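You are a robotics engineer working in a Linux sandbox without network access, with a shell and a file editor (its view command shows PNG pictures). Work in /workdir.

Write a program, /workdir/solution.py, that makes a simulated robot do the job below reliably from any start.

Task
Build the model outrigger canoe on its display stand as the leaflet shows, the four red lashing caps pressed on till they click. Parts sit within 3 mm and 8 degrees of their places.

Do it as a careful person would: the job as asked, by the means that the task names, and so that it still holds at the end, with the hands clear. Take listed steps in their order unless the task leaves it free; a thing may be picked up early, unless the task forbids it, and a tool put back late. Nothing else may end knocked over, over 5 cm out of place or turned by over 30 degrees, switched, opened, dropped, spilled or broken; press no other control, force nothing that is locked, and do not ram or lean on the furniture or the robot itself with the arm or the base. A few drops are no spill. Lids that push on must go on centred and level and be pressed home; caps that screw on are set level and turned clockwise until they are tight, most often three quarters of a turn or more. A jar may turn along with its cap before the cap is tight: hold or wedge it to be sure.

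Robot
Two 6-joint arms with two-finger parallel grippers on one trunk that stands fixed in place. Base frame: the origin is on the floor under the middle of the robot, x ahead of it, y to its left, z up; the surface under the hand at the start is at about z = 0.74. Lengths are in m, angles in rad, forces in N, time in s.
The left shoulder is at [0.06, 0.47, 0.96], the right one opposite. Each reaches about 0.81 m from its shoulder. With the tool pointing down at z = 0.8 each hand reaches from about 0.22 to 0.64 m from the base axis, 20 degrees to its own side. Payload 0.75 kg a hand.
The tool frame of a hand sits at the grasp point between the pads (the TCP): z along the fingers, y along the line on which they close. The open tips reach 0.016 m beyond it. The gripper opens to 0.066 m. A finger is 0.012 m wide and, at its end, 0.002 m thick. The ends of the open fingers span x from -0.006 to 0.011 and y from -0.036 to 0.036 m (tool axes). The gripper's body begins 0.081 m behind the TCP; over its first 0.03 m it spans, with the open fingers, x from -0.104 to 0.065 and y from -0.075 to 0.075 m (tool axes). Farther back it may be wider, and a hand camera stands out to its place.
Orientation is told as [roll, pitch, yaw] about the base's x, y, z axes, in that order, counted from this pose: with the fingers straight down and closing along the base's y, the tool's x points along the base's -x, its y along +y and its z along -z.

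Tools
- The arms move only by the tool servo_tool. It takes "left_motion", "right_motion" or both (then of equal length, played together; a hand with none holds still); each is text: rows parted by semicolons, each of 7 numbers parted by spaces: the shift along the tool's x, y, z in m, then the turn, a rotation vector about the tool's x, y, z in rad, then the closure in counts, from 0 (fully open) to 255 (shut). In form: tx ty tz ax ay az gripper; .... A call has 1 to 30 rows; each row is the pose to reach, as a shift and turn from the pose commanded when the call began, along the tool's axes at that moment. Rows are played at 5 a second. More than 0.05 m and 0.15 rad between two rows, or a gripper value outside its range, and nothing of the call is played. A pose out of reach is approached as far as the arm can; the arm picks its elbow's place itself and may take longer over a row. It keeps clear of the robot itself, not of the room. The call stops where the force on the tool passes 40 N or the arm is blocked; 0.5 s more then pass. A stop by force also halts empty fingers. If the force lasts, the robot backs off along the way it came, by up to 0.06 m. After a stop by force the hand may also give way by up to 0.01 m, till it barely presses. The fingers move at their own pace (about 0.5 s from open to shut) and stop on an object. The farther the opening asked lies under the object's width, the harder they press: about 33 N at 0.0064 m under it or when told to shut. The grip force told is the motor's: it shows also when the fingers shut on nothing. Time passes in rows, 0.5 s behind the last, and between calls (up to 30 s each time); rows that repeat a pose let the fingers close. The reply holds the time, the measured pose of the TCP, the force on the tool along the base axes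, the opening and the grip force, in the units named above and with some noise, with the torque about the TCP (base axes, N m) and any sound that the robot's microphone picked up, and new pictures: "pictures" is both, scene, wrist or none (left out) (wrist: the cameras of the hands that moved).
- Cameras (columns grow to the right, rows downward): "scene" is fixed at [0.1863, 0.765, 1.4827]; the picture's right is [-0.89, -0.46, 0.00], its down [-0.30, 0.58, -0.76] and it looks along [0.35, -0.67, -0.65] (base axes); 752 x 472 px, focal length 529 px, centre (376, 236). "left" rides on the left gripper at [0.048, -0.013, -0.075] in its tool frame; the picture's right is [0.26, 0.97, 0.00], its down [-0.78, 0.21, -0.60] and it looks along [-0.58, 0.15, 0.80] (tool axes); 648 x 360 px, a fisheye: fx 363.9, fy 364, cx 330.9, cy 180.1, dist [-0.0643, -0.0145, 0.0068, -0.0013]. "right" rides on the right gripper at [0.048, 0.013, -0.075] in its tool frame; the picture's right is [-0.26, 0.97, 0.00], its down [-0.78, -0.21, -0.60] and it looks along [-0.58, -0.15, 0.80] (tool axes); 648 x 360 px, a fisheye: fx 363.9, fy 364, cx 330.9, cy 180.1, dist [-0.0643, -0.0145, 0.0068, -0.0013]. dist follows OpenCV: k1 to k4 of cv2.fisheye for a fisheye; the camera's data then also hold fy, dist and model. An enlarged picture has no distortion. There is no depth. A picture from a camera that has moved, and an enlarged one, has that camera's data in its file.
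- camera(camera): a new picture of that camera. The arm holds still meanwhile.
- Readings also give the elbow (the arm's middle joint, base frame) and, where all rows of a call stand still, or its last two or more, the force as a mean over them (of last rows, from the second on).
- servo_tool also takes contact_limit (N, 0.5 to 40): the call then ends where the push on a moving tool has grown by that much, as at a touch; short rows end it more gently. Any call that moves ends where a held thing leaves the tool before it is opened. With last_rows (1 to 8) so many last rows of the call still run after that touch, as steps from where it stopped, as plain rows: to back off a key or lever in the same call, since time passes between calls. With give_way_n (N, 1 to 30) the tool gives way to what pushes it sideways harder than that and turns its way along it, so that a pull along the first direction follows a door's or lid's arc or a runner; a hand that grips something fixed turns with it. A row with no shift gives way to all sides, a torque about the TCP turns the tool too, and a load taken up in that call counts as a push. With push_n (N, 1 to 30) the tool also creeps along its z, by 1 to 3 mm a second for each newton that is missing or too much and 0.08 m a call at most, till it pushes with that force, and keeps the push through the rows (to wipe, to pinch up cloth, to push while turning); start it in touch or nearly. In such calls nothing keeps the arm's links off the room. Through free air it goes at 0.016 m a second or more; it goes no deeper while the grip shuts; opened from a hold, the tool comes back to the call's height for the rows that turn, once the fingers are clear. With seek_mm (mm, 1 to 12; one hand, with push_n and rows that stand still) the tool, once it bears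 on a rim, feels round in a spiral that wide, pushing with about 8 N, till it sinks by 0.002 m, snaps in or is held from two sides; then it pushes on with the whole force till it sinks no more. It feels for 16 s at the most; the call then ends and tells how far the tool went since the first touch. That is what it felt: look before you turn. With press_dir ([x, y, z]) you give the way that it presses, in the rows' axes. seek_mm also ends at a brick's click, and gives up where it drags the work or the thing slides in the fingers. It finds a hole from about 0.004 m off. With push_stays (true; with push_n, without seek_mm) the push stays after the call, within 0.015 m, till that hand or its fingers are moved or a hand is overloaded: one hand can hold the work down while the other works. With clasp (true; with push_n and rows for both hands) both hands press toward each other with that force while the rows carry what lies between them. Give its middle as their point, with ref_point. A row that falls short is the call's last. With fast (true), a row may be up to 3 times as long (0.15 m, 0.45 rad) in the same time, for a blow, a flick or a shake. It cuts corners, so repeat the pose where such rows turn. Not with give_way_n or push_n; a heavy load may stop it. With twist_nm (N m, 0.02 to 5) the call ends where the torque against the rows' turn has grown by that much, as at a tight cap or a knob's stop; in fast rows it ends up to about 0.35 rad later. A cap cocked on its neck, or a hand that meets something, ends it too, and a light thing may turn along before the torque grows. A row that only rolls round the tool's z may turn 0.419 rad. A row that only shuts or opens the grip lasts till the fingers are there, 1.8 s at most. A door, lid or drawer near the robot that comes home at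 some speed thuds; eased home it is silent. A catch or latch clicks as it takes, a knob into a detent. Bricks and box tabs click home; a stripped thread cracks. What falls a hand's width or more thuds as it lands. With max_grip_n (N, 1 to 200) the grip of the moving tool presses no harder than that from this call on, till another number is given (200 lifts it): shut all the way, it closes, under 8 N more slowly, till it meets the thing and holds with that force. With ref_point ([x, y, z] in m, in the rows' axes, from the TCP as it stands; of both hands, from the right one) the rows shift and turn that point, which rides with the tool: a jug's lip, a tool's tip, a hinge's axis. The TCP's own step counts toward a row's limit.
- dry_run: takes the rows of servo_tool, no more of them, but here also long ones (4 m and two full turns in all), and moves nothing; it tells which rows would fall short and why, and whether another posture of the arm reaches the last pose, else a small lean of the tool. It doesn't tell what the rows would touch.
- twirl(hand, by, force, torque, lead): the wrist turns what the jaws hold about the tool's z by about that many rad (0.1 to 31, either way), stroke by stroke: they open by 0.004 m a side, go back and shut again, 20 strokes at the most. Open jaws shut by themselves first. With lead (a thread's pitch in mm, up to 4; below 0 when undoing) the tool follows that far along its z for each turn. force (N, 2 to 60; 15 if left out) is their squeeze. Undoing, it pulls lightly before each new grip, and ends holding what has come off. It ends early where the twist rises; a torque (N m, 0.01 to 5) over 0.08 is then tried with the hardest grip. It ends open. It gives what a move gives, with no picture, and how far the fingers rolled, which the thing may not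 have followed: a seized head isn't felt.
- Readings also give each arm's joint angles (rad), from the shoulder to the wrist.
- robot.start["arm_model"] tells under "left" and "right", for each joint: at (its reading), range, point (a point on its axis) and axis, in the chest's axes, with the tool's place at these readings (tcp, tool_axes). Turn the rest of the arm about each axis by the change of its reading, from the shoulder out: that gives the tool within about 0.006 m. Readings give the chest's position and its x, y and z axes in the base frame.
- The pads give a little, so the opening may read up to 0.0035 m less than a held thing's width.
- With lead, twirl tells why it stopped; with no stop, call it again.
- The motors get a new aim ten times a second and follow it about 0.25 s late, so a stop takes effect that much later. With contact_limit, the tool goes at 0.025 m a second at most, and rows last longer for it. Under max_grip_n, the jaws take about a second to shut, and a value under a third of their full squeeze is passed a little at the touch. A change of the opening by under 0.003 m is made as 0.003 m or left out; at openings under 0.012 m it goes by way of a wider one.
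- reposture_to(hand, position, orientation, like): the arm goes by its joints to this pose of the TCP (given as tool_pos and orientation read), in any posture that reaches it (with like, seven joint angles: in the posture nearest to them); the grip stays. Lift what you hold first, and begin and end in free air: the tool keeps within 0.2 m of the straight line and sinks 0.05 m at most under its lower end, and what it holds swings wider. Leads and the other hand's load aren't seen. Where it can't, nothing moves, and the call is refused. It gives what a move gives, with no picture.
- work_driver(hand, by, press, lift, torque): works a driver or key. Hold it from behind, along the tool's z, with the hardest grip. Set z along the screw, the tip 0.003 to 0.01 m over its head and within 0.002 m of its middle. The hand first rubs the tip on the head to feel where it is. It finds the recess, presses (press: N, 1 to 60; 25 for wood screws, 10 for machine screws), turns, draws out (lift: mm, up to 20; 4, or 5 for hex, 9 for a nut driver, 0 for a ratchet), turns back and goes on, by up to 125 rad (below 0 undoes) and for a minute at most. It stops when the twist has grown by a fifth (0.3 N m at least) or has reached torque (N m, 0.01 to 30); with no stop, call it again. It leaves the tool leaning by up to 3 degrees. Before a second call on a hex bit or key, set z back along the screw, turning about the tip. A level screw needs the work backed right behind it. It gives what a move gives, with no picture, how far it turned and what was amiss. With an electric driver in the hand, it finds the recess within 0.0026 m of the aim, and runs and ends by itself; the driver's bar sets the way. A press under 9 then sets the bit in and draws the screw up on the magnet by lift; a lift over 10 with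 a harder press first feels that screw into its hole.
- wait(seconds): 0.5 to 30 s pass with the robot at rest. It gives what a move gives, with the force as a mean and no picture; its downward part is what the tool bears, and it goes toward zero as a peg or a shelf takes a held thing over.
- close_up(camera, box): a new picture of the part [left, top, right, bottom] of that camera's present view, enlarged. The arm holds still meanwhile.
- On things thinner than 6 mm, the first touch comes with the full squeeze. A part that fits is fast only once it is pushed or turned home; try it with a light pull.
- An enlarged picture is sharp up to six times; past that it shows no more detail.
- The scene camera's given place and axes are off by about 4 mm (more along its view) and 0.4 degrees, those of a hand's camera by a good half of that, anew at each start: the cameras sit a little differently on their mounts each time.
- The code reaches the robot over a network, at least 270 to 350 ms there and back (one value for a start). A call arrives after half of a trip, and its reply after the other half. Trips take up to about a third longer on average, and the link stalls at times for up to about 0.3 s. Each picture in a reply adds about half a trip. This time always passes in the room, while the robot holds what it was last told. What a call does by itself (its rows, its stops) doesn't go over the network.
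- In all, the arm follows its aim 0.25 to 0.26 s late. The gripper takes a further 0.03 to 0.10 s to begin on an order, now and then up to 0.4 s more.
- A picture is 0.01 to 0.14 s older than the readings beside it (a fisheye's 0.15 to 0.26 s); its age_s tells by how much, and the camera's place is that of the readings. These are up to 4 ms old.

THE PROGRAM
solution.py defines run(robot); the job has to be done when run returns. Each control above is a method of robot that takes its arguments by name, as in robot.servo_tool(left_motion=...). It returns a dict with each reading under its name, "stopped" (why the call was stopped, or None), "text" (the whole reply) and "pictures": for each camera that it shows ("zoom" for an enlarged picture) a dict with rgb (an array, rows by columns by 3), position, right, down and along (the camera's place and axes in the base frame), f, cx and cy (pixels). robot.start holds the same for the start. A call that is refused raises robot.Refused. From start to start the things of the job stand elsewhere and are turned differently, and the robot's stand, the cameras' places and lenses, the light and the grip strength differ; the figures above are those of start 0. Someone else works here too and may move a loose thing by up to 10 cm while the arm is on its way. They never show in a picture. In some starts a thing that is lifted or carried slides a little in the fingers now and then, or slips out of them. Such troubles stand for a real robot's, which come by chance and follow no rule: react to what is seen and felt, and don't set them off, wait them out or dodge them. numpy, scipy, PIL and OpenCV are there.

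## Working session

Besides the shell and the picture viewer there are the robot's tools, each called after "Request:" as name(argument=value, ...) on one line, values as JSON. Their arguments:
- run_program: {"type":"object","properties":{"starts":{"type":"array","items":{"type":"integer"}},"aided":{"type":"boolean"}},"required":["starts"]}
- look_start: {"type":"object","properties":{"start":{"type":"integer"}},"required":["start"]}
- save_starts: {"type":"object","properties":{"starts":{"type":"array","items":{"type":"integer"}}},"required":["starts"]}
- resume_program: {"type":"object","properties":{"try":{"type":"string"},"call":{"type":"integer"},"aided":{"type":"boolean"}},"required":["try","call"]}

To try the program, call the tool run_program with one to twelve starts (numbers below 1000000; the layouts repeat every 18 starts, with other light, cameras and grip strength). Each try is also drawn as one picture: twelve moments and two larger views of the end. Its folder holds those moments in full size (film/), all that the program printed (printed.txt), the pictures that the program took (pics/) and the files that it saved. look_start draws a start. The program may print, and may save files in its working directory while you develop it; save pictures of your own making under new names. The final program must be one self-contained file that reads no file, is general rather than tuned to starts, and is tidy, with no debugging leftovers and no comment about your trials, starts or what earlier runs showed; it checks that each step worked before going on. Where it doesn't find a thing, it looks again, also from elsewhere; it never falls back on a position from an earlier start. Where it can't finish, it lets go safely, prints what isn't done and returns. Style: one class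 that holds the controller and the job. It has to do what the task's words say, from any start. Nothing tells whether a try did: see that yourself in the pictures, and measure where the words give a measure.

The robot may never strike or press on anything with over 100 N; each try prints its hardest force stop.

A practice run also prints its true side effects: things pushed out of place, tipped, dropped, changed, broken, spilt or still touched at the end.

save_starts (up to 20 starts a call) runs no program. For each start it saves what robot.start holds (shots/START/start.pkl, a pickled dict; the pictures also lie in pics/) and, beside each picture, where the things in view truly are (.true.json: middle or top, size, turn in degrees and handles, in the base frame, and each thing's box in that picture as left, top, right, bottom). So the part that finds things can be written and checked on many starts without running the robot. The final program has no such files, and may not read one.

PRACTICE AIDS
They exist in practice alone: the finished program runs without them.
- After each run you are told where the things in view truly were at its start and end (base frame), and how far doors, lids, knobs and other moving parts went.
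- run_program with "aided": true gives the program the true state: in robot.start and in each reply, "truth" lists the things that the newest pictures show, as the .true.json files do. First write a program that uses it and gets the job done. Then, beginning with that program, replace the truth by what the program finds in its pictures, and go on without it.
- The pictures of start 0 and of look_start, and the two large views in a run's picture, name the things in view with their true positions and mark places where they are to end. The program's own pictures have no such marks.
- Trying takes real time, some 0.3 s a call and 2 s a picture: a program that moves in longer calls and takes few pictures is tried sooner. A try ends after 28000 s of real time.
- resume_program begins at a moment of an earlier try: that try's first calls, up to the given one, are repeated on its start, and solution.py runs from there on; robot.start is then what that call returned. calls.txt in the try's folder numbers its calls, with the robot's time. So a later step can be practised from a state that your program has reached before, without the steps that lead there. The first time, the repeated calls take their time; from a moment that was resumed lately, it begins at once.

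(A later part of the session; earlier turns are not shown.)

```bash
cd /workdir; cat src/hands.py
```

```text
from core import *

REST = np.array([0.24, 0.42, 1.07])
# Parts of a larger radius don't fit into a close picture of their joints.
LONG = 0.035


class Hands(Core):
    def note(self, *words):
        pass

    # -------------------------------------------------------------- looking

    def look(self, camera, things, points=None, margin=0.012):
        """Photographs the points, or else the things, and fits the things to the picture."""
        if points is None:
            points = np.concatenate([apply(self.pose(thing), thing.form.corners) for thing in things])
        return self.match(self.photograph(camera, points, margin), things)

    def viewpoint(self, hand, points, distances, busy=(), across=(), unlike=(), without=()):
        """A pose from which the hand's camera sees the points, apart from the busy points and not along the ways across."""
        arm, centre, now = self.arms[hand], np.mean(points, 0), self.joints(hand)
        ahead, options = apply(arm.camera.T, unit(np.array([0, -0.25, 1]))) - arm.camera.T[:3, 3], []
        for yaw, pitch, roll, distance in self.random.uniform([-2.4, -1.0, -0.6, distances[0]], [2.4, 0.9, 0.6, distances[1]], (500, 4)):
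            R = rotation(Z * (yaw - 0.5 * SIDE[hand])) @ rotation(Y * pitch) @ rotation(X * roll) @ DOWN
            eye = centre - R @ ahead * distance
            options.append((frame(R, eye - R @ arm.camera.T[:3, 3]), eye))
        here = self.pose(arm.camera)
        if unit(apply(inverse(here), centre)) @ unit([0, -0.2, 1]) > 0.9 and distances[0] * 0.8 < norm(here[:3, 3] - centre) < distances[1] * 1.1:
            options.append((self.tool(hand), here[:3, 3]))
        rated = []
        for T, eye in options:
            q, ray = self.solve(hand, T), unit(centre - eye)
            if leeway(q) > 0.1 and q[2] > STRETCHED + 0.05 and T[0, 3] > 0.16 and ray[2] < -0.25:
                cost = norm(centre - eye) / distances[1] + 0.1 * norm(q - now) + sum(2 * (ray @ way) ** 2 for way in across) + sum(3 * max(0, ray @ way + 0.2) ** 2 for way in unlike)
                rated.append((cost + max(0, 0.3 - leeway(q)), T, q, eye))
        bodies = [(form, W) for thing, form, W, _ in self.bodies(arm.camera)
                  if not any(thing is t for t in without) and not (thing == "finger" and norm(W[:3, 3] - self.tool(hand)[:3, 3]) < 0.04)]
        solid, best = self.obstacles(hand), (np.inf, None)
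        for cost, T, q, eye in sorted(rated, key=lambda option: option[0]):
            if cost >= best[0]:
                break
            if self.clearance(hand, q, solid, self.opening(hand), self.load(hand)) > 0.025 and (
                    not len(busy) or self.clearance(hand, q, busy, WIDEST) > 0.028):
                shown = unhidden(points - eye, np.arange(len(points)), [(form, shifted(W, -eye), -1 * MM) for form, W in bodies])
                best = min(best, (cost + 3 * (1 - len(shown) / len(points)), T), key=lambda option: option[0])
        return best[1]

    def travel(self, hand, T, opening=None, insist=True):
        """Goes to T around all that is in the way, setting the fingers to the opening meanwhile; the other hand may have to yield."""
        goal = self.solve(hand, T)
        if leeway(goal) < -0.04:
            raise Setback("out of the %s hand's reach" % hand)
        if self.clearance(hand, goal, self.cloud(), opening or self.opening(hand), furniture=False) < -2 * MM:
            raise Setback("no room for the %s hand" % hand)
        try:
            path = self.route(hand, goal, max(opening or 0, self.opening(hand)), not insist)
        except Setback:
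            if not insist:
                raise
            self.retire(OTHER[hand], False)
            return self.travel(hand, T, opening, False)
        if opening is not None:
            self.arms[hand].closure = int(np.interp(opening, *CLOSURES))
        self.play(hand, path, 0.25)

    def peer(self, hand, points, distances, opening=WIDEST, **demands):
        """Takes the hand to a viewpoint, if there is one."""
        T = self.viewpoint(hand, points, distances, **demands)
        if T is not None:
            self.travel(hand, T, None if self.arms[hand].load else opening)
        return T is not None

    def retire(self, hand, insist=True):
        """Takes the hand out of the way, turned so that what it holds has room."""
        load, points = self.load(hand), self.cloud()
        poses = [frame(rotation(Z * yaw) @ DOWN, REST * [1, SIDE[hand], 1]) for yaw in (0, np.pi / 2, -np.pi / 2)]
        T = max(poses, key=lambda T: min(0.025, self.clearance(hand, self.solve(hand, T), points, WIDEST, load))) if load else poses[0]
        if norm((self.tool(hand) - T)[:3, 3]) > 0.04:
            self.travel(hand, T, None if load else WIDEST, insist)

    # -------------------------------------------------------------- choosing grasps

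    def goal(self, step):
        """Where a step's part belongs, given where the parts that hold it are."""
        frames = [self.pose(host.thing) @ inverse(host.T) @ step.T for host in step.hosts]
        points = np.array([apply(W, point) for W, point in zip(frames, step.points)])
        R = frames[0][:3, :3]
        if len(points) == 2:
            R = swing(R @ unit(step.points[1] - step.points[0]), unit(points[1] - points[0])) @ R
        return frame(R, points.mean(0) - R @ step.points.mean(0))

    def awkwardness(self, hand, T, width, lift=0.04):
        """A cost for the hand to stand at each T, go up by lift and back off, minding only its joints and the table."""
        q = self.solve(hand, T)
        room = leeway(q)
        free = (room > 0.03) & (tip_height(T, spread_for(width)) > TABLE) & (headroom(T, BODY[hand].corners) > 7 * MM)
        near = T[free]
        free[free] = np.minimum(*[leeway(self.solve(hand, shifted(near, way))) for way in (Z * lift, near[..., :3, 2] * -0.045)]) > 0
        lean = np.arccos(np.clip(-T[..., 2, 2], -1, 1))
        return np.where(free, 3 * np.maximum(0, 0.3 - room) + 4 * np.maximum(0, STRETCHED + 0.1 - q[..., 2]) + 0.5 * lean**2, np.inf)

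    def tightness(self, hand, T, width, points):
        """A cost for how near the points the hand comes at T and on its way in."""
        gap = self.clearance(hand, self.solve(hand, T), points, spread_for(width), furniture=False)
        if gap < 2.5 * MM or self.clearance(hand, self.solve(hand, T @ frame(p=Z * -0.045)), points, spread_for(width), furniture=False) < 4 * MM:
            return np.inf
        return max(0, 1 - gap / (8 * MM))

    def stances(self, name, W, hand, points, lift=0.04, askew=0):
        """For each grasp of a part at W, the least cost, and the turn of the part that has it."""
        spec = KINDS[name]
        points = points[norm(points - apply(W, spec.form.centre), axis=1) < spec.form.radius + 0.33]
        tools, widths = skewed(W @ spec.tools, spec.widths, askew)
        tools = raised(tools, widths)
        rough = self.awkwardness(hand, tools, widths, lift) + np.where(widths > WIDEST - 6 * MM, np.inf, 0)
        costs, turns = np.full(len(tools), np.inf), np.zeros(len(tools), int)
        for i, width in enumerate(widths[:, 0]):
            for j in np.argsort(rough[i]):
                if rough[i, j] >= costs[i] - 0.1:
                    break
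                costs[i], turns[i] = min((costs[i], turns[i]), (rough[i, j] + self.tightness(hand, tools[i, j], width, points), j))
        return costs, turns

    def free_hands(self, thing=None):
        return [hand for hand, arm in self.arms.items() if arm.load is None or arm.load is thing]

    def access(self, thing, without=()):
        """The cost of taking up a part, and how far askew the fingers have to come for it."""
        points = self.cloud([thing, *without])
        for askew in (0,) if thing.kind not in ("seat", "boom", "prow") or thing.parent else (0, 0.35, -0.35, 0.7, -0.7, 0.95, -0.95):
            cost = min([self.stances(thing.kind, self.pose(thing), hand, points, askew=askew)[0].min() for hand in self.free_hands(thing)], default=np.inf)
            if np.isfinite(cost):
                return cost + 3 * abs(askew), askew
        return np.inf, 0

    @staticmethod
    def leverage(step):
        """For each grasp, a cost for being beside the part's weight and far from its joints."""
        spec = KINDS[step.kind]
        return np.array([norm((g.point - spec.weight_at)[:2]) / 0.06 + norm(g.point - step.points.mean(0)) / 0.15 for g in spec.grasps])

    def blind(self, step, hand, T, width):
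        """Tells whether the single joint of a long part that is held at T is hidden from that hand's own camera."""
        form, camera = KINDS[step.kind].form, self.arms[hand].camera
        if form.radius < LONG or len(step.points) > 1:
            return False
        back = inverse(camera.T)
        points = apply(back @ T, thinned((form.skin + 0.7 * MM * form.normals)[norm(form.skin - step.points[0], axis=1) < 0.012], 40))
        covers = [(form, back @ T, -0.2 * MM), *[(finger, back @ frame(p=Y * side * width / 2), MM) for side, finger in FINGERS.items()]]
        pixels = self.pixels(camera, points)
        return len(unhidden(points, np.nonzero(((pixels > 0) & (pixels < camera.size)).all(1))[0], covers)) < 0.15 * len(points)

    def blindness(self, step, hand):
        """For each grasp, a cost for the part's being right before the lens of the hand's camera, or its joint out of sight."""
        spec = KINDS[step.kind]
        gaps = cKDTree(spec.form.skin).query([apply(grasp.T, self.arms[hand].camera.T[:3, 3]) for grasp in spec.grasps])[0]
        return 3 * np.clip(2 - gaps / 0.023, 0, 1) + [1.2 * self.blind(step, hand, inverse(grasp.T), grasp.width) for grasp in spec.grasps]

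    def free_spots(self, thing, points, keep_out=np.zeros((0, 3))):
        """Poses in which the part could be put down on the table, with a cost for each."""
        spec, (near, far, right, left) = KINDS[thing.kind], self.table
        low = cKDTree(np.concatenate([points[::3], keep_out[::3]])[:, :2])
        upright = spec.rests[0][2, 2] > 0.999
        for count in (700, 4000):
            poses = np.array([placed(x, y, TABLE / MM, yaw) @ rest for rest in spec.rests[:2] + spec.rests[:1]
                              for x, y, yaw in self.random.uniform([near / MM, right / MM, 0], [far / MM, left / MM, 7], (count, 3))])
            outline = thinned(spec.form.skin, 40) @ poses[:, :2, :3].transpose(0, 2, 1) + poses[:, None, :2, 3]
            room = np.minimum(low.query(outline, distance_upper_bound=0.06)[0].min(1), 0.06)
            free = ((outline > [near + 0.025, right]) & (outline < [far, left])).all((1, 2)) & (room > 0.018)
            if free.sum() > 40:
                break
        return poses[free], ((0.06 - room) / 0.04 + (poses[:, 2, 2] < 0.999) * 1.5 * upright)[free]

    def pair_gap(self, spec, hand, mine, theirs):
        """The gap between the two grippers when they hold one part, the grasps given by their flat indices."""
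        key = (mine, theirs)[::SIDE[hand]]
        if key not in spec.gaps:
            (A, a), (B, b) = [(spec.tools.reshape(-1, 4, 4)[i], spread_for(spec.widths[i // len(spec.turns), 0])) for i in key]
            spec.gaps[key] = -1 if A[:3, 2] @ B[:3, 2] > 0.55 or norm(apply(A, PAD) - apply(B, PAD)) < 0.018 else min(
                gripper_gap("left", apply(inverse(A) @ B, gripper_points("right", b, 5)), a),
                gripper_gap("right", apply(inverse(B) @ A, gripper_points("left", a, 5)), b))
        return spec.gaps[key]

    def plan(self, thing, finish, changes=2):
        """The cheapest way to end up holding a part, given the cost of finishing with each hand and grasp.

        Gives the cost and the first hold: hand, grasp, turn of the part, and the change of grasp that follows, if any.
        """
        spec, points, held = KINDS[thing.kind], self.cloud([thing]), getattr(thing.parent, "hand", None)
        count, askew, hands = len(spec.grasps), 0 if held else self.access(thing)[1], self.free_hands(thing)
        if held:
            start = {held: (np.where(np.arange(count) == self.nearest_grasp(thing)[0], 0, np.inf), np.zeros(count, int))}
        else:
            start = {hand: self.stances(thing.kind, self.pose(thing), hand, points, askew=askew) for hand in hands}
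        values = {hand: finish[hand] if hand in hands else np.full(count, np.inf) for hand in HANDS}
        nexts, stops = {hand: [None] * count for hand in hands}, None
        for depth in range(changes + 1):
            cost, hand, i = min((cost, hand, i) for hand in start for i, cost in enumerate(start[hand][0] + values[hand]))
            if cost < 3 * (depth + 1) or depth == changes or all(np.isinf(costs).all() for costs in values.values()):
                return cost, Record(hand=hand, grasp=spec.grasps[i], turn=spec.turns[start[hand][1][i]], change=nexts[hand][i], askew=askew)
            stops = stops or self.stops(thing, points)
            better = {hand: values[hand].copy() for hand in HANDS}
            for hand, change in itertools.product(hands, (self.relay, self.handover)):
                for i, cost, how in change(spec, hand, stops, values):
                    if cost < better[hand][i]:
                        better[hand][i], nexts[hand][i] = cost, how
            values = better

    def exposure(self, hand, tools, widths, solid):
        """A cost for the hand to stand in the air at each of these poses and back off, minding its joints and the points in a tree."""
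        costs, points = 0.3 * self.awkwardness(hand, tools, widths, 0), gripper_points(hand, WIDEST)
        points = np.concatenate([points, points - Z * 0.075])
        points, free = points[np.unique((points / 0.04).round(), axis=0, return_index=True)[1]], np.isfinite(costs)
        gaps = solid.query(points @ tools[free, :3, :3].transpose(0, 2, 1) + tools[free, None, :3, 3], distance_upper_bound=0.035)[0]
        costs[free] += np.where(np.isfinite(gaps).any(1), np.inf, 0)
        return costs

    def stops(self, thing, points):
        """Poses on the table and in the air in which a part could change its grasp, with each hand's cost of each grasp there."""
        spec = KINDS[thing.kind]
        spots, costs = self.free_spots(thing, points)
        near, far = np.sort([norm(spots[:, :2, 3] - SHOULDER[hand][:2], axis=1) for hand in HANDS], 0)
        some = np.argsort(costs + 6 * far + 30 * np.maximum(0, near - 0.58) + self.random.uniform(0, 1.5, len(costs)))[:40 if len(spec.turns) > 2 else 160]
        air = np.array([frame(R, centre - R @ spec.weight_at) for R, centre in zip(
            Rotation.random(400, self.random).as_matrix(), self.random.uniform([0.27, -0.13, 0.93], [0.42, 0.13, 1.09], (400, 3)))])
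        solid = cKDTree(points)
        air = air[[len(spec.turns) <= 2 and solid.query(apply(W, thinned(spec.form.skin, 40)))[0].min() > 0.05
                   and apply(W, spec.form.corners)[:, 2].min() > TABLE + 0.05 for W in air]]
        table = {hand: self.awkwardness(hand, raised(spots[some, None, None] @ spec.tools, spec.widths), spec.widths) for hand in HANDS}
< truncated lines 231-386 >
...nt.grasp.spins
            return self.pads(thing.parent.hand), np.array([6 - 4 * spins, 0.5, 6]), np.array([0.02, 0.4 - 0.2 * spins, 0.02 + 0.2 * spins])
        if thing.parent:
            return self.pose(thing), np.array([2, 2, 4]), np.array([0.05, 0.05, 0.1])
        return frame(p=self.middle(thing)), np.array([5, 5, 2]), np.array([0.04, 0.04, 0.15])

    def regain(self, thing, cameras):
        """Searches pictures of a whole thing for it near its last pose; gives their scores, or zeros if they don't show it."""
        W, (about, shift, turn) = self.pose(thing), self.slack(thing)
        views = [self.expose(self.photograph(camera, apply(W, thing.form.corners), 0.03), self.things) for camera in cameras]
        steps = self.random.normal(size=(1500, 6)) * np.r_[shift * MM, turn]
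        poses = np.array([about @ twist(step) for step in steps]) @ inverse(about) @ W
        best = best_poses(views, thing.form, poses, 0.3 * shift + 0.6, 0.15 * turn + 0.01, apply(inverse(W), about[:3, 3]), 8, about[:3, :3])[0][0]
        before, results = self.remember(), []
        for T, handicap in ((W, 0), (best, 0.03)):
            thing.T = inverse(self.pose(thing.parent)) @ T
            self.loosen(thing, 0.2 * shift + 0.4, 0.1 * turn + 0.01, about)
            scores = np.nan_to_num([self.match(view, [thing])[0] for view in views], nan=POOR)
            results.append((scores.mean() - handicap, scores, self.remember()))
            self.restore(before)
        _, scores, memory = max(results, key=lambda result: result[0])
        shown = scores.max() > (FAIR if scores.min() >= POOR else GOOD + 0.06)
        self.restore(memory if shown else before)
        self.note("  REGAIN", thing.kind, *[result[1].round(2) for result in results], (untwist(inverse(about) @ self.pose(thing) @ inverse(W) @ about) * 1e3).round(1))
        return scores * shown

    def open_and_leave(self, hand):
        arm = self.arms[hand]
        arm.load = None
        self.grip(hand, spread_for(arm.grasp.width))
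        self.slide(hand, self.tool(hand) @ frame(p=-Z * 0.045), 0.1)

    def release(self, hand, parent):
        self.attach(self.arms[hand].load, parent)
        self.open_and_leave(hand)

    def carry(self, hand, W):
        """Takes the held part to the pose W."""
        T = W @ inverse(self.arms[hand].load.T)
        self.make_room(hand, [T, shifted(T, Z * 0.04), shifted(T, Z * -0.03)], self.load(hand))
        self.travel(hand, T)

    def grounded(self, hand, T):
        """The tool's pose T, moved up or down till the held part or the fingertips just reach the table."""
        arm = self.arms[hand]
        lowest = (T @ arm.load.T)[..., 2, :] @ np.c_[arm.load.form.corners, np.ones(len(arm.load.form.corners))].T
        return shifted(T, (TABLE - np.minimum(lowest.min(-1), tip_height(T, spread_for(arm.grasp.width)) - 1.5 * MM))[..., None] * Z)

    def put_down(self, hand, W):
        thing = self.arms[hand].load
        self.carry(hand, shifted(W, Z * 0.025))
        self.loosen_grip(hand)
        self.sighted(self.arms[hand].camera, thing)
        T = self.grounded(hand, np.array([W @ inverse(thing.T), self.tool(hand)]))
        fits = np.isfinite(self.awkwardness(hand, T, self.arms[hand].grasp.width)) & [angle(*T) < 0.25, True]
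        if not fits.any():
            raise Setback("the %s has turned in the fingers" % thing.kind)
        for height in (0.006, -0.001):
            self.slide(hand, shifted(T[fits.argmax()], Z * height), 0.04, learn=height > 0)
        self.release(hand, None)
        self.lay(thing, 2, 0.05)
        thing.fallen = True
        self.sighted(self.arms[hand].camera, thing)

    def loosen_grip(self, hand):
        """Allows for the held part's having crept in the fingers, which keep it midway between them."""
        arm, pads = self.arms[hand], self.pads(hand)
        thing, spec, (i, j) = arm.load, KINDS[arm.load.kind], self.nearest_grasp(arm.load)
        self.loosen(thing, [1, 0.3, 1], [0.01, 0.035, 0.01 + 0.015 * arm.grasp.spins], pads)
        aside = apply(thing.T @ spec.turns[j], spec.grasps[i].point)[1]
        self.assume(thing, shifted(self.pose(thing), -aside * pads[:3, 1]), [999, 0.4, 999], 99, arm, pads)

    def set_aside(self, hand, keep_out=np.zeros((0, 3))):
        """Puts the held part down on a free spot of the table; if the hand can't lean as far as that takes, the part is left to tip over."""
        thing, points, width = self.arms[hand].load, self.cloud(), self.arms[hand].grasp.width
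        spots, costs = self.free_spots(thing, points, keep_out)
        costs, level = costs + 3 * norm(spots[:, :2, 3] - [0.4, 0.25 * SIDE[hand]], axis=1), spots @ inverse(thing.T)
        upright = unit(np.cross(level[:, :3, 2], -Z)) * np.arccos(np.clip(-level[:, 2, 2:3], -1, 1))
        for share in (0, 0.15, 0.3, 0.6, 1):
            tools = level.copy()
            tools[:, :3, :3] = Rotation.from_rotvec(share * upright).as_matrix() @ level[:, :3, :3]
            tools = self.grounded(hand, tools)
            totals = costs + self.awkwardness(hand, tools, width) + 150 * np.maximum(0, (tools - level)[:, 2, 3] - 5 * MM)
            for i in np.argsort(totals)[:60]:
                if np.isfinite(totals[i] + self.tightness(hand, tools[i], width, points)):
                    return self.put_down(hand, tools[i] @ thing.T)
        raise Setback("no place to put the %s down" % thing.kind)

    def ground(self, points, without=None):
        """The height of the table, the stand's board or a rack under these points."""
        height = TABLE + 0 * points[..., 0]
        for thing in self.things:
            if thing.kind in TOPS and thing.found and thing is not without:
                over = (np.abs(apply(inverse(self.pose(thing)), points)[..., :2]) < TOPS[thing.kind][:2]).all(-1)
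                height = np.where(over, TABLE + TOPS[thing.kind][2], height)
        return height

    def resting(self, thing):
        """The pose at rest on the ground that is nearest to a thing's own."""
        spec, W = KINDS[thing.kind], self.pose(thing)
        rest = max((rest @ turn for rest in spec.rests for turn in spec.turns), key=lambda rest: rest[2, :3] @ W[2, :3])
        yaw = heading(frame(swing(W[:3, :3] @ rest[2, :3], Z) @ W[:3, :3] @ rest[:3, :3].T))
        weight = apply(W, spec.weight_at)
        return frame(rotation(Z * yaw), [*weight[:2], self.ground(weight, thing)]) @ rest

    def lay(self, thing, shift, turn, about=None):
        """Takes it that a thing has come to rest on the table, near its present pose."""
        self.put(thing, None, self.resting(thing))
        self.loosen(thing, [shift, shift, 0.2], [0.002, 0.002, turn], about)

    def fetch(self, thing, finish, most=3):
        """Gets hold of a part, changing the grasp up to so many times; gives the hand."""
        for changes in np.minimum((3, 2, 2, 1, 1, 0), most):
            if not hasattr(thing.parent, "hand"):
                self.uncover(thing)
            cost, hold = self.plan(thing, finish, changes)
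            self.note("plan %.2f" % cost, hold.hand, hold.grasp.point * 1e3, hold.grasp.T[:3, 2], hold.change and ("handover" if hold.change.taker else "relay"))
            if np.isinf(cost) and hasattr(thing.parent, "hand") and most:
                self.set_aside(thing.parent.hand)
                continue
            if np.isinf(cost):
                break
            if hasattr(thing.parent, "hand"):
                self.rename(thing, KINDS[thing.kind].turns[self.nearest_grasp(thing)[1]])
            else:
                seated = thing.parent and self.height(thing.step) < thing.step.depth
                self.rename(thing, hold.turn)
                self.pick(thing, hold.hand, hold.grasp, hold.askew)
                if seated:
                    self.draw_out(thing.step, hold.hand)
                self.slide(hold.hand, shifted(self.tool(hold.hand), Z * (0.015 if seated else 0.035)))
            if not hold.change:
                return hold.hand
            if hold.change.taker:
                self.carry(hold.hand, hold.change.T)
                self.rename(thing, hold.change.turn)
                self.loosen_grip(hold.hand)
                self.pick(thing, OTHER[hold.hand], hold.change.taker)
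                self.slide(hold.hand, self.tool(hold.hand) @ frame(p=-Z * 0.03), 0.1)
                self.retire(hold.hand)
            else:
                self.put_down(hold.hand, hold.change.T)
        raise Setback("no way to take the %s to its place" % thing.kind)

    def poke_poses(self, hand, point, points):
        """Poses in which the shut fingertips rest on a point from above; the best first, each with its cost."""
        turns = self.random.uniform([-np.pi, -0.8, -0.5], [np.pi, 0.8, 0.5], (800, 3)) * np.c_[np.ones(800), self.random.random((800, 2)) ** 0.7]
        tools = np.array([frame(rotation(Z * yaw) @ rotation([roll, lean, 0]) @ DOWN, point) for yaw, lean, roll in turns])
        tools = np.array([T @ frame(p=np.array([-3.5 + np.clip(T[2, 0] * 15, -3, 3), 0, -16]) * MM) for T in tools])
        costs = self.awkwardness(hand, tools, 0)
        for i in np.argsort(costs)[:np.isfinite(costs).sum()]:
            if self.clearance(hand, self.solve(hand, shifted(tools[i], Z * 0.012)), points, 0) > 8 * MM:
                yield costs[i], tools[i]

    def scratch(self, hand, thing):
        """Joint waypoints in which an arm, its elbow still, draws the shut fingertips in from behind a part, or from as far out as it reaches."""
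        skin, weight = (apply(self.pose(thing), points) for points in (thing.form.skin, KINDS[thing.kind].weight_at))
        out, path = unit((weight - SHOULDER[hand]) * [1, 1, 0]), []
        beyond = ((skin - weight) @ out)[np.abs((skin - weight) @ np.cross(Z, out)) < 0.008].max(initial=0) + 0.01
        spots = np.r_[weight[:2], self.ground(weight) - 2 * MM] + np.outer(beyond - np.arange(0, 0.2, 0.004), out)
        for lean in np.linspace(0.85, 0.45, 6):
            R = rotation(Z * math.atan2(out[1], out[0])) @ rotation(Y * -lean) @ DOWN
            joints = self.solve(hand, np.array([frame(R, spot - R @ (TIP + X * 0.0055)) for spot in spots]))
            elbow = path[0][2] if path else max(joints[0, 2], JOINT_RANGE[0, 2] + 0.03)
            path.append(np.array([np.interp(elbow, joints[:, 2], column) for column in joints.T]))
        return path

    def rake(self, thing):
        """Draws a low part that can't be grasped where it lies toward a shoulder."""
        W, points, options = self.pose(thing), self.cloud([thing]), []
        skin = apply(W, thing.form.skin)
        above = Z * (np.ptp(skin[:, 2]) + 0.014)
        solid = cKDTree(points[np.abs(points[:, 2] - skin[:, 2].min() - 0.016) < 0.014, :2])
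        for hand in self.free_hands():
            tools = [self.frames(hand, q)[-1] for q in self.scratch(hand, thing)]
            first, last = apply(tools[0], TIP), apply(tools[-1], TIP)
            way = (last - first) * [0.8, 0.8, 0]
            gaps = [solid.query((skin[::3] + share * way)[:, :2])[0].min() for share in np.linspace(0, 1, 6)]
            clear = min(self.clearance(hand, self.solve(hand, shifted(T, Z * 0.014)), points, 0) for T in tools) > 6 * MM
            if clear and min(gaps) > min(gaps[0] - MM, 0.004) and ((skin - first) @ unit(way)).max() > 0.006 and above[2] < 0.05:
                options.append((((skin - first) @ unit(way)).mean(), hand, tools, way))
        if not options:
            raise Setback("no way to take the %s" % thing.kind)
        _, hand, tools, way = max(options, key=lambda option: option[0])
        self.note("rake", thing.kind, hand, way, tools[0][:3, 3], _)
        self.make_room(hand, [tools[0], tools[-1], shifted(tools[0], Z * 0.04)])
        self.travel(hand, shifted(tools[0], above), 0)
        self.sighted(self.arms[hand].camera, thing)
        path = self.scratch(hand, thing)
        self.play(hand, path[:1], 0.04, learn=False)
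        self.play(hand, path[1:], 0.04, learn=False)
        self.slide(hand, shifted(self.tool(hand), above + Z * 0.02))
        thing.T = shifted(thing.T, way * 0.7)
        self.lose(thing, "the %s has been drawn nearer" % thing.kind, fallen=True)

    def uncover(self, thing):
        """Puts aside the loose parts that keep the hands from a thing."""
        while np.isinf(self.access(thing)[0]):
            loose = sorted((other for other in self.loose() if other is not thing and not other.blocked),
                           key=lambda other: norm(self.middle(other) - self.middle(thing)) - other.form.radius)[:5]
            for count in (1, 2, 3):
                cost, group = min([(self.access(thing, group)[0] + sum(other.form.radius for other in group) / 0.06, group)
                                   for group in itertools.combinations(loose, count)], key=lambda option: option[0], default=(np.inf, ()))
                if np.isfinite(cost):
                    break
            else:
                if thing.parent:
                    raise Setback("no way to take the %s off" % thing.kind)
                self.rake(thing)
            thing.blocked, middle = True, self.middle(thing)
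            try:
                self.park(min(group, key=lambda other: self.access(other)[0]), middle + circle(0, 0, 0, 70) * MM)
            finally:
                thing.blocked = False

    def loose(self):
        return [thing for thing in self.things if thing.found and thing.parent is None and KINDS[thing.kind].grasps and thing.kind != "stand"]

    def parking(self, thing, keep_out):
        """For each hand and grasp, the cost of putting a part down on a free spot of the table."""
        spec = KINDS[thing.kind]
        spots, costs = self.free_spots(thing, self.cloud([thing]), keep_out)
        tools = raised(spots[np.argsort(costs)[:80], None, None] @ spec.tools, spec.widths)
        if len(tools) < 3:
            raise Setback("no place to put the %s down" % thing.kind)
        return {hand: np.sort(self.awkwardness(hand, tools, spec.widths).min(2), 0)[:3].mean(0) for hand in HANDS}

    def park(self, thing, keep_out):
        """Moves a part to a free spot of the table."""
        self.note("park", thing.kind)
        self.set_aside(self.fetch(thing, self.parking(thing, keep_out)), keep_out)

    @staticmethod
    def distrust(step, hand):
        """For each grasp, a cost for its being like one with which the part did not go in."""
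        tools = KINDS[step.kind].tools
        return sum(3 * (norm(tools[..., :3, :] - T[:3], axis=(-2, -1)).min(1) < 0.6) for side, T in step.failures if side == hand)

    def finishing(self, step, thing):
        points = self.cloud([thing])
        return {hand: 1.5 * self.stances(step.kind, self.goal(step), hand, points, step.depth + 0.02)[0] + self.leverage(step)
                + self.blindness(step, hand) + self.distrust(step, hand) for hand in HANDS}
```

```bash
cd /workdir; sed -n 228,390p src/hands.py
```

```text
        air = air[[len(spec.turns) <= 2 and solid.query(apply(W, thinned(spec.form.skin, 40)))[0].min() > 0.05
                   and apply(W, spec.form.corners)[:, 2].min() > TABLE + 0.05 for W in air]]
        table = {hand: self.awkwardness(hand, raised(spots[some, None, None] @ spec.tools, spec.widths), spec.widths) for hand in HANDS}
        aloft = {hand: self.exposure(hand, air[:, None, None] @ spec.tools, spec.widths, solid) for hand in HANDS}
        return Record(points=points, spots=spots[some], spot_costs=costs[some], table=table, air=air, aloft=aloft)

    def relay(self, spec, hand, stops, values):
        """For each of the hand's grasps, the best place to put the part down and take it anew."""
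        def checked(hand, costs, spot):
            """The least of the costs (by grasp and turn) at a spot that has room for the hand."""
            for flat in np.argsort(costs, axis=None)[:6]:
                i, j = divmod(flat, costs.shape[1])
                if np.isfinite(costs[i, j]):
                    width = spec.grasps[i].width
                    cost = costs[i, j] + self.tightness(hand, raised(stops.spots[spot] @ spec.tools[i, j], width), width, stops.points[::2])
                    if np.isfinite(cost):
                        return cost, j
            return np.inf, 0

        onward = stops.spot_costs + [min(checked(other, stops.table[other][spot] + values[other][:, None], spot)[0] for other in HANDS)
                                     for spot in range(len(stops.spots))]
        totals = stops.table[hand] + onward[:, None, None] + 2
        for i in range(len(spec.grasps)):
            for spot in np.argsort(totals[:, i].min(1))[:4]:
                cost, j = checked(hand, np.where(np.arange(len(spec.grasps))[:, None] == i, totals[spot], np.inf), spot)
                if np.isfinite(cost):
                    yield i, cost, Record(T=stops.spots[spot] @ spec.turns[j], taker=None)
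                    break

    def handover(self, spec, hand, stops, values):
        """For each of the hand's grasps, the best pose and grasp in which the other hand takes the part over."""
        other, turns = OTHER[hand], len(spec.turns)
        if not len(stops.air):
            return
        takes = (stops.aloft[other] + values[other][:, None]).reshape(len(stops.air), -1)
        takers = [j for j in np.argsort(takes.min(0))[:70] if np.isfinite(takes[:, j].min())]
        for i in range(len(spec.grasps) if takers else 0):
            totals, best = stops.aloft[hand][:, i, :1] + takes[:, takers] + 2, (np.inf, None)
            for k in np.argsort(totals.min(0)):
                stop = totals[:, k].argmin()
                if totals[stop, k] >= best[0]:
                    break
                gap = self.pair_gap(spec, hand, i * turns, takers[k])
                cost = totals[stop, k] + 2 * max(0, 1 - gap / (16 * MM))
                if gap > 7 * MM and cost < best[0]:
                    best = cost, Record(T=stops.air[stop], taker=spec.grasps[takers[k] // turns], turn=spec.turns[takers[k] % turns])
            yield i, *best

    def nearest_grasp(self, thing):
        """The indices of the grasp and turn that come closest to how a part is held."""
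        spec = KINDS[thing.kind]
        off = thing.T @ spec.tools
        misses = norm(off[..., :3, :3] @ PAD + off[..., :3, 3] - PAD, axis=-1) / 0.02 + norm(off[..., :3, :3] - np.eye(3), axis=(-2, -1))
        return np.unravel_index(misses.argmin(), misses.shape)

    # -------------------------------------------------------------- taking and letting go

    def rename(self, thing, turn):
        """Gives a symmetric part the frame that is turned by turn."""
        A = adjoint(inverse(turn))
        thing.T = thing.T @ turn
        self.covariance[thing.at] = A @ self.covariance[thing.at]
        self.covariance[:, thing.at] = self.covariance[:, thing.at] @ A.T

    def settle(self, hand, T, point, within, tries=4, speed=0.05):
        """Goes to T and corrects till the point (in the tool's frame) is within these mm along the base axes."""
        for _ in range(tries):
            miss = apply(self.tool(hand), point) - apply(T, point)
            if norm(miss / (np.array(within) * MM)) < 1 and angle(self.tool(hand), T) < 0.012:
                return
            self.slide(hand, T, speed)

    def make_room(self, hand, poses, load=None):
        """Sends the other hand to its rest if it is in the way of these poses."""
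        other = OTHER[hand]
        points = self.arm_cloud(other, self.joints(other), self.opening(other), self.load(other))
        if any(self.clearance(hand, self.solve(hand, T), points, WIDEST, load, furniture=False) < 0.028 for T in poses):
            self.retire(other)

    def size_up(self, thing, hand):
        """Looks at a flat part in the other hand from its broad side; tells whether that has shown how it sits."""
        W, camera, rays = self.pose(thing), self.arms[hand].camera, []
        for _ in range(2):
            if not self.peer(hand, apply(W, thinned(thing.form.skin, 12)), np.add((0.1, 0.24), thing.form.radius),
                             across=[W[:3, 2], 0.7 * W[:3, 0], *rays], without=[thing]):
                break
            if self.regain(thing, [camera, thing.parent.camera])[0] > GOOD:
                return True
            rays.append(0.8 * unit(self.middle(thing) - self.pose(camera)[:3, 3]))
        return False

    def pick(self, thing, hand, grasp, askew=0):
        arm, opening = self.arms[hand], spread_for(skewed(grasp.T, grasp.width, askew)[1])

        def stance(back):
            return raised(*skewed(self.pose(thing) @ grasp.T, grasp.width, askew)) @ frame(p=-Z * back)

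        giver = getattr(thing.parent, "hand", None)
        sure = giver and thing.parent.grasp.spins and self.size_up(thing, hand)
        if not giver:
            self.make_room(hand, [stance(0), stance(0.045), shifted(stance(0), Z * 0.05)], (thing.form, inverse(grasp.T)))
        wide = self.clearance(hand, self.solve(hand, stance(0.045)), self.obstacles(hand), WIDEST) > 8 * MM
        self.travel(hand, stance(0.045), WIDEST if wide else opening, not giver)
        if sure:
            self.loosen(thing, 0.3, [0.004, 0.004, 0.05], self.pose(thing))
        else:
            self.loosen(thing, [1.5, 1.5, 0.2], [0.003, 0.003, 0.02])
        if sure or not giver:
            self.sighted(arm.camera, thing, sure=sure)
        elif not self.regain(thing, [arm.camera, self.arms[giver].camera]).any():
            raise Setback("the %s can't be made out in the hand" % thing.kind)
        arm.closure, arm.grasp = int(np.interp(opening, *CLOSURES)), grasp
        self.slide(hand, stance(0.02))
        self.sighted(arm.camera, thing, apply(self.pose(thing), grasp.point), sure)
        self.slide(hand, stance(0))
        self.settle(hand, stance(0), PAD, [1.6, 1.6, 1.6], 3)
        self.grip(hand, 0)
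        self.note("grip", thing.kind, hand, round(self.opening(hand) / MM, 1), round(grasp.width / MM, 1))
        if not -5 * MM < self.opening(hand) - grasp.width < 2.5 * MM or self.opening(hand) < 0.8 * MM:
            self.open_and_leave(hand)
            self.lose(thing, "the fingers did not close on the %s" % thing.kind)
        self.attach(thing, arm)
        arm.load, arm.held_at, thing.propped = thing, self.opening(hand), False
        if giver:
            self.open_and_leave(giver)
        point, closing, axis = apply(thing.T, grasp.point), thing.T[:3, :3] @ grasp.T[:3, 1], thing.T[:3, 2]
        R = swing(unit(Y - axis * axis[1]) if grasp.spins else closing, Y)
        thing.T = frame(R, point * [1, 0, 1] - R @ point) @ thing.T
        self.loosen(thing, np.add([0.7, 0.7, 0.5], 4 * abs(askew)), [0.015, 0.025, 0.015 + 0.04 * grasp.spins], self.pads(hand))

    def pads(self, hand):
        """The frame between the pads: they close along its y, and its z is the held part's as nearly as can be."""
        x, _, z = self.arms[hand].load.T[:3, 2]
        return self.tool(hand) @ frame(rotation(Y * math.atan2(x, z)), PAD)

    def forget(self, thing, fallen=False):
        thing.lingers = not hasattr(thing.parent, "hand")
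        self.attach(thing, None)
        thing.found, thing.fallen, thing.seen_at = False, thing.fallen or fallen, self.middle(thing)

    def lose(self, thing, why, fallen=False):
        """Gives up a thing's pose, unless it is in a hand, and with it the step."""
        if not hasattr(thing.parent, "hand"):
            self.forget(thing, fallen)
        raise Setback(why)

    def sighted(self, camera, thing, point=None, sure=False):
        """Refines a thing's pose, or that of its part around a point between the fingers; unless it is sure, the picture has to bear it out."""
        things = [thing, *(self.fingers(camera.parent) if point is not None else [])]
        points = None if point is None else [point, *[apply(self.pose(finger), PAD) for finger in things[1:]]]
        scores = self.look(camera, things, points, 0.02 if point is None else min(0.045, 0.012 + thing.form.radius))
        self.note("  sighted", thing.kind, scores)
        if not sure and scores[0] < (FAIR if point is None else POOR) and not self.regain(thing, [camera]).any():
            self.lose(thing, "the %s is not where it was" % thing.kind)

    def slack(self, thing):
        """How a thing may have shifted, in the fingers, in its joints or where it stands: a frame, and mm and rad along its axes."""
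        if hasattr(thing.parent, "hand"):
            spins = thing.parent.grasp.spins
            return self.pads(thing.parent.hand), np.array([6 - 4 * spins, 0.5, 6]), np.array([0.02, 0.4 - 0.2 * spins, 0.02 + 0.2 * spins])
        if thing.parent:
            return self.pose(thing), np.array([2, 2, 4]), np.array([0.05, 0.05, 0.1])
        return frame(p=self.middle(thing)), np.array([5, 5, 2]), np.array([0.04, 0.04, 0.15])
```

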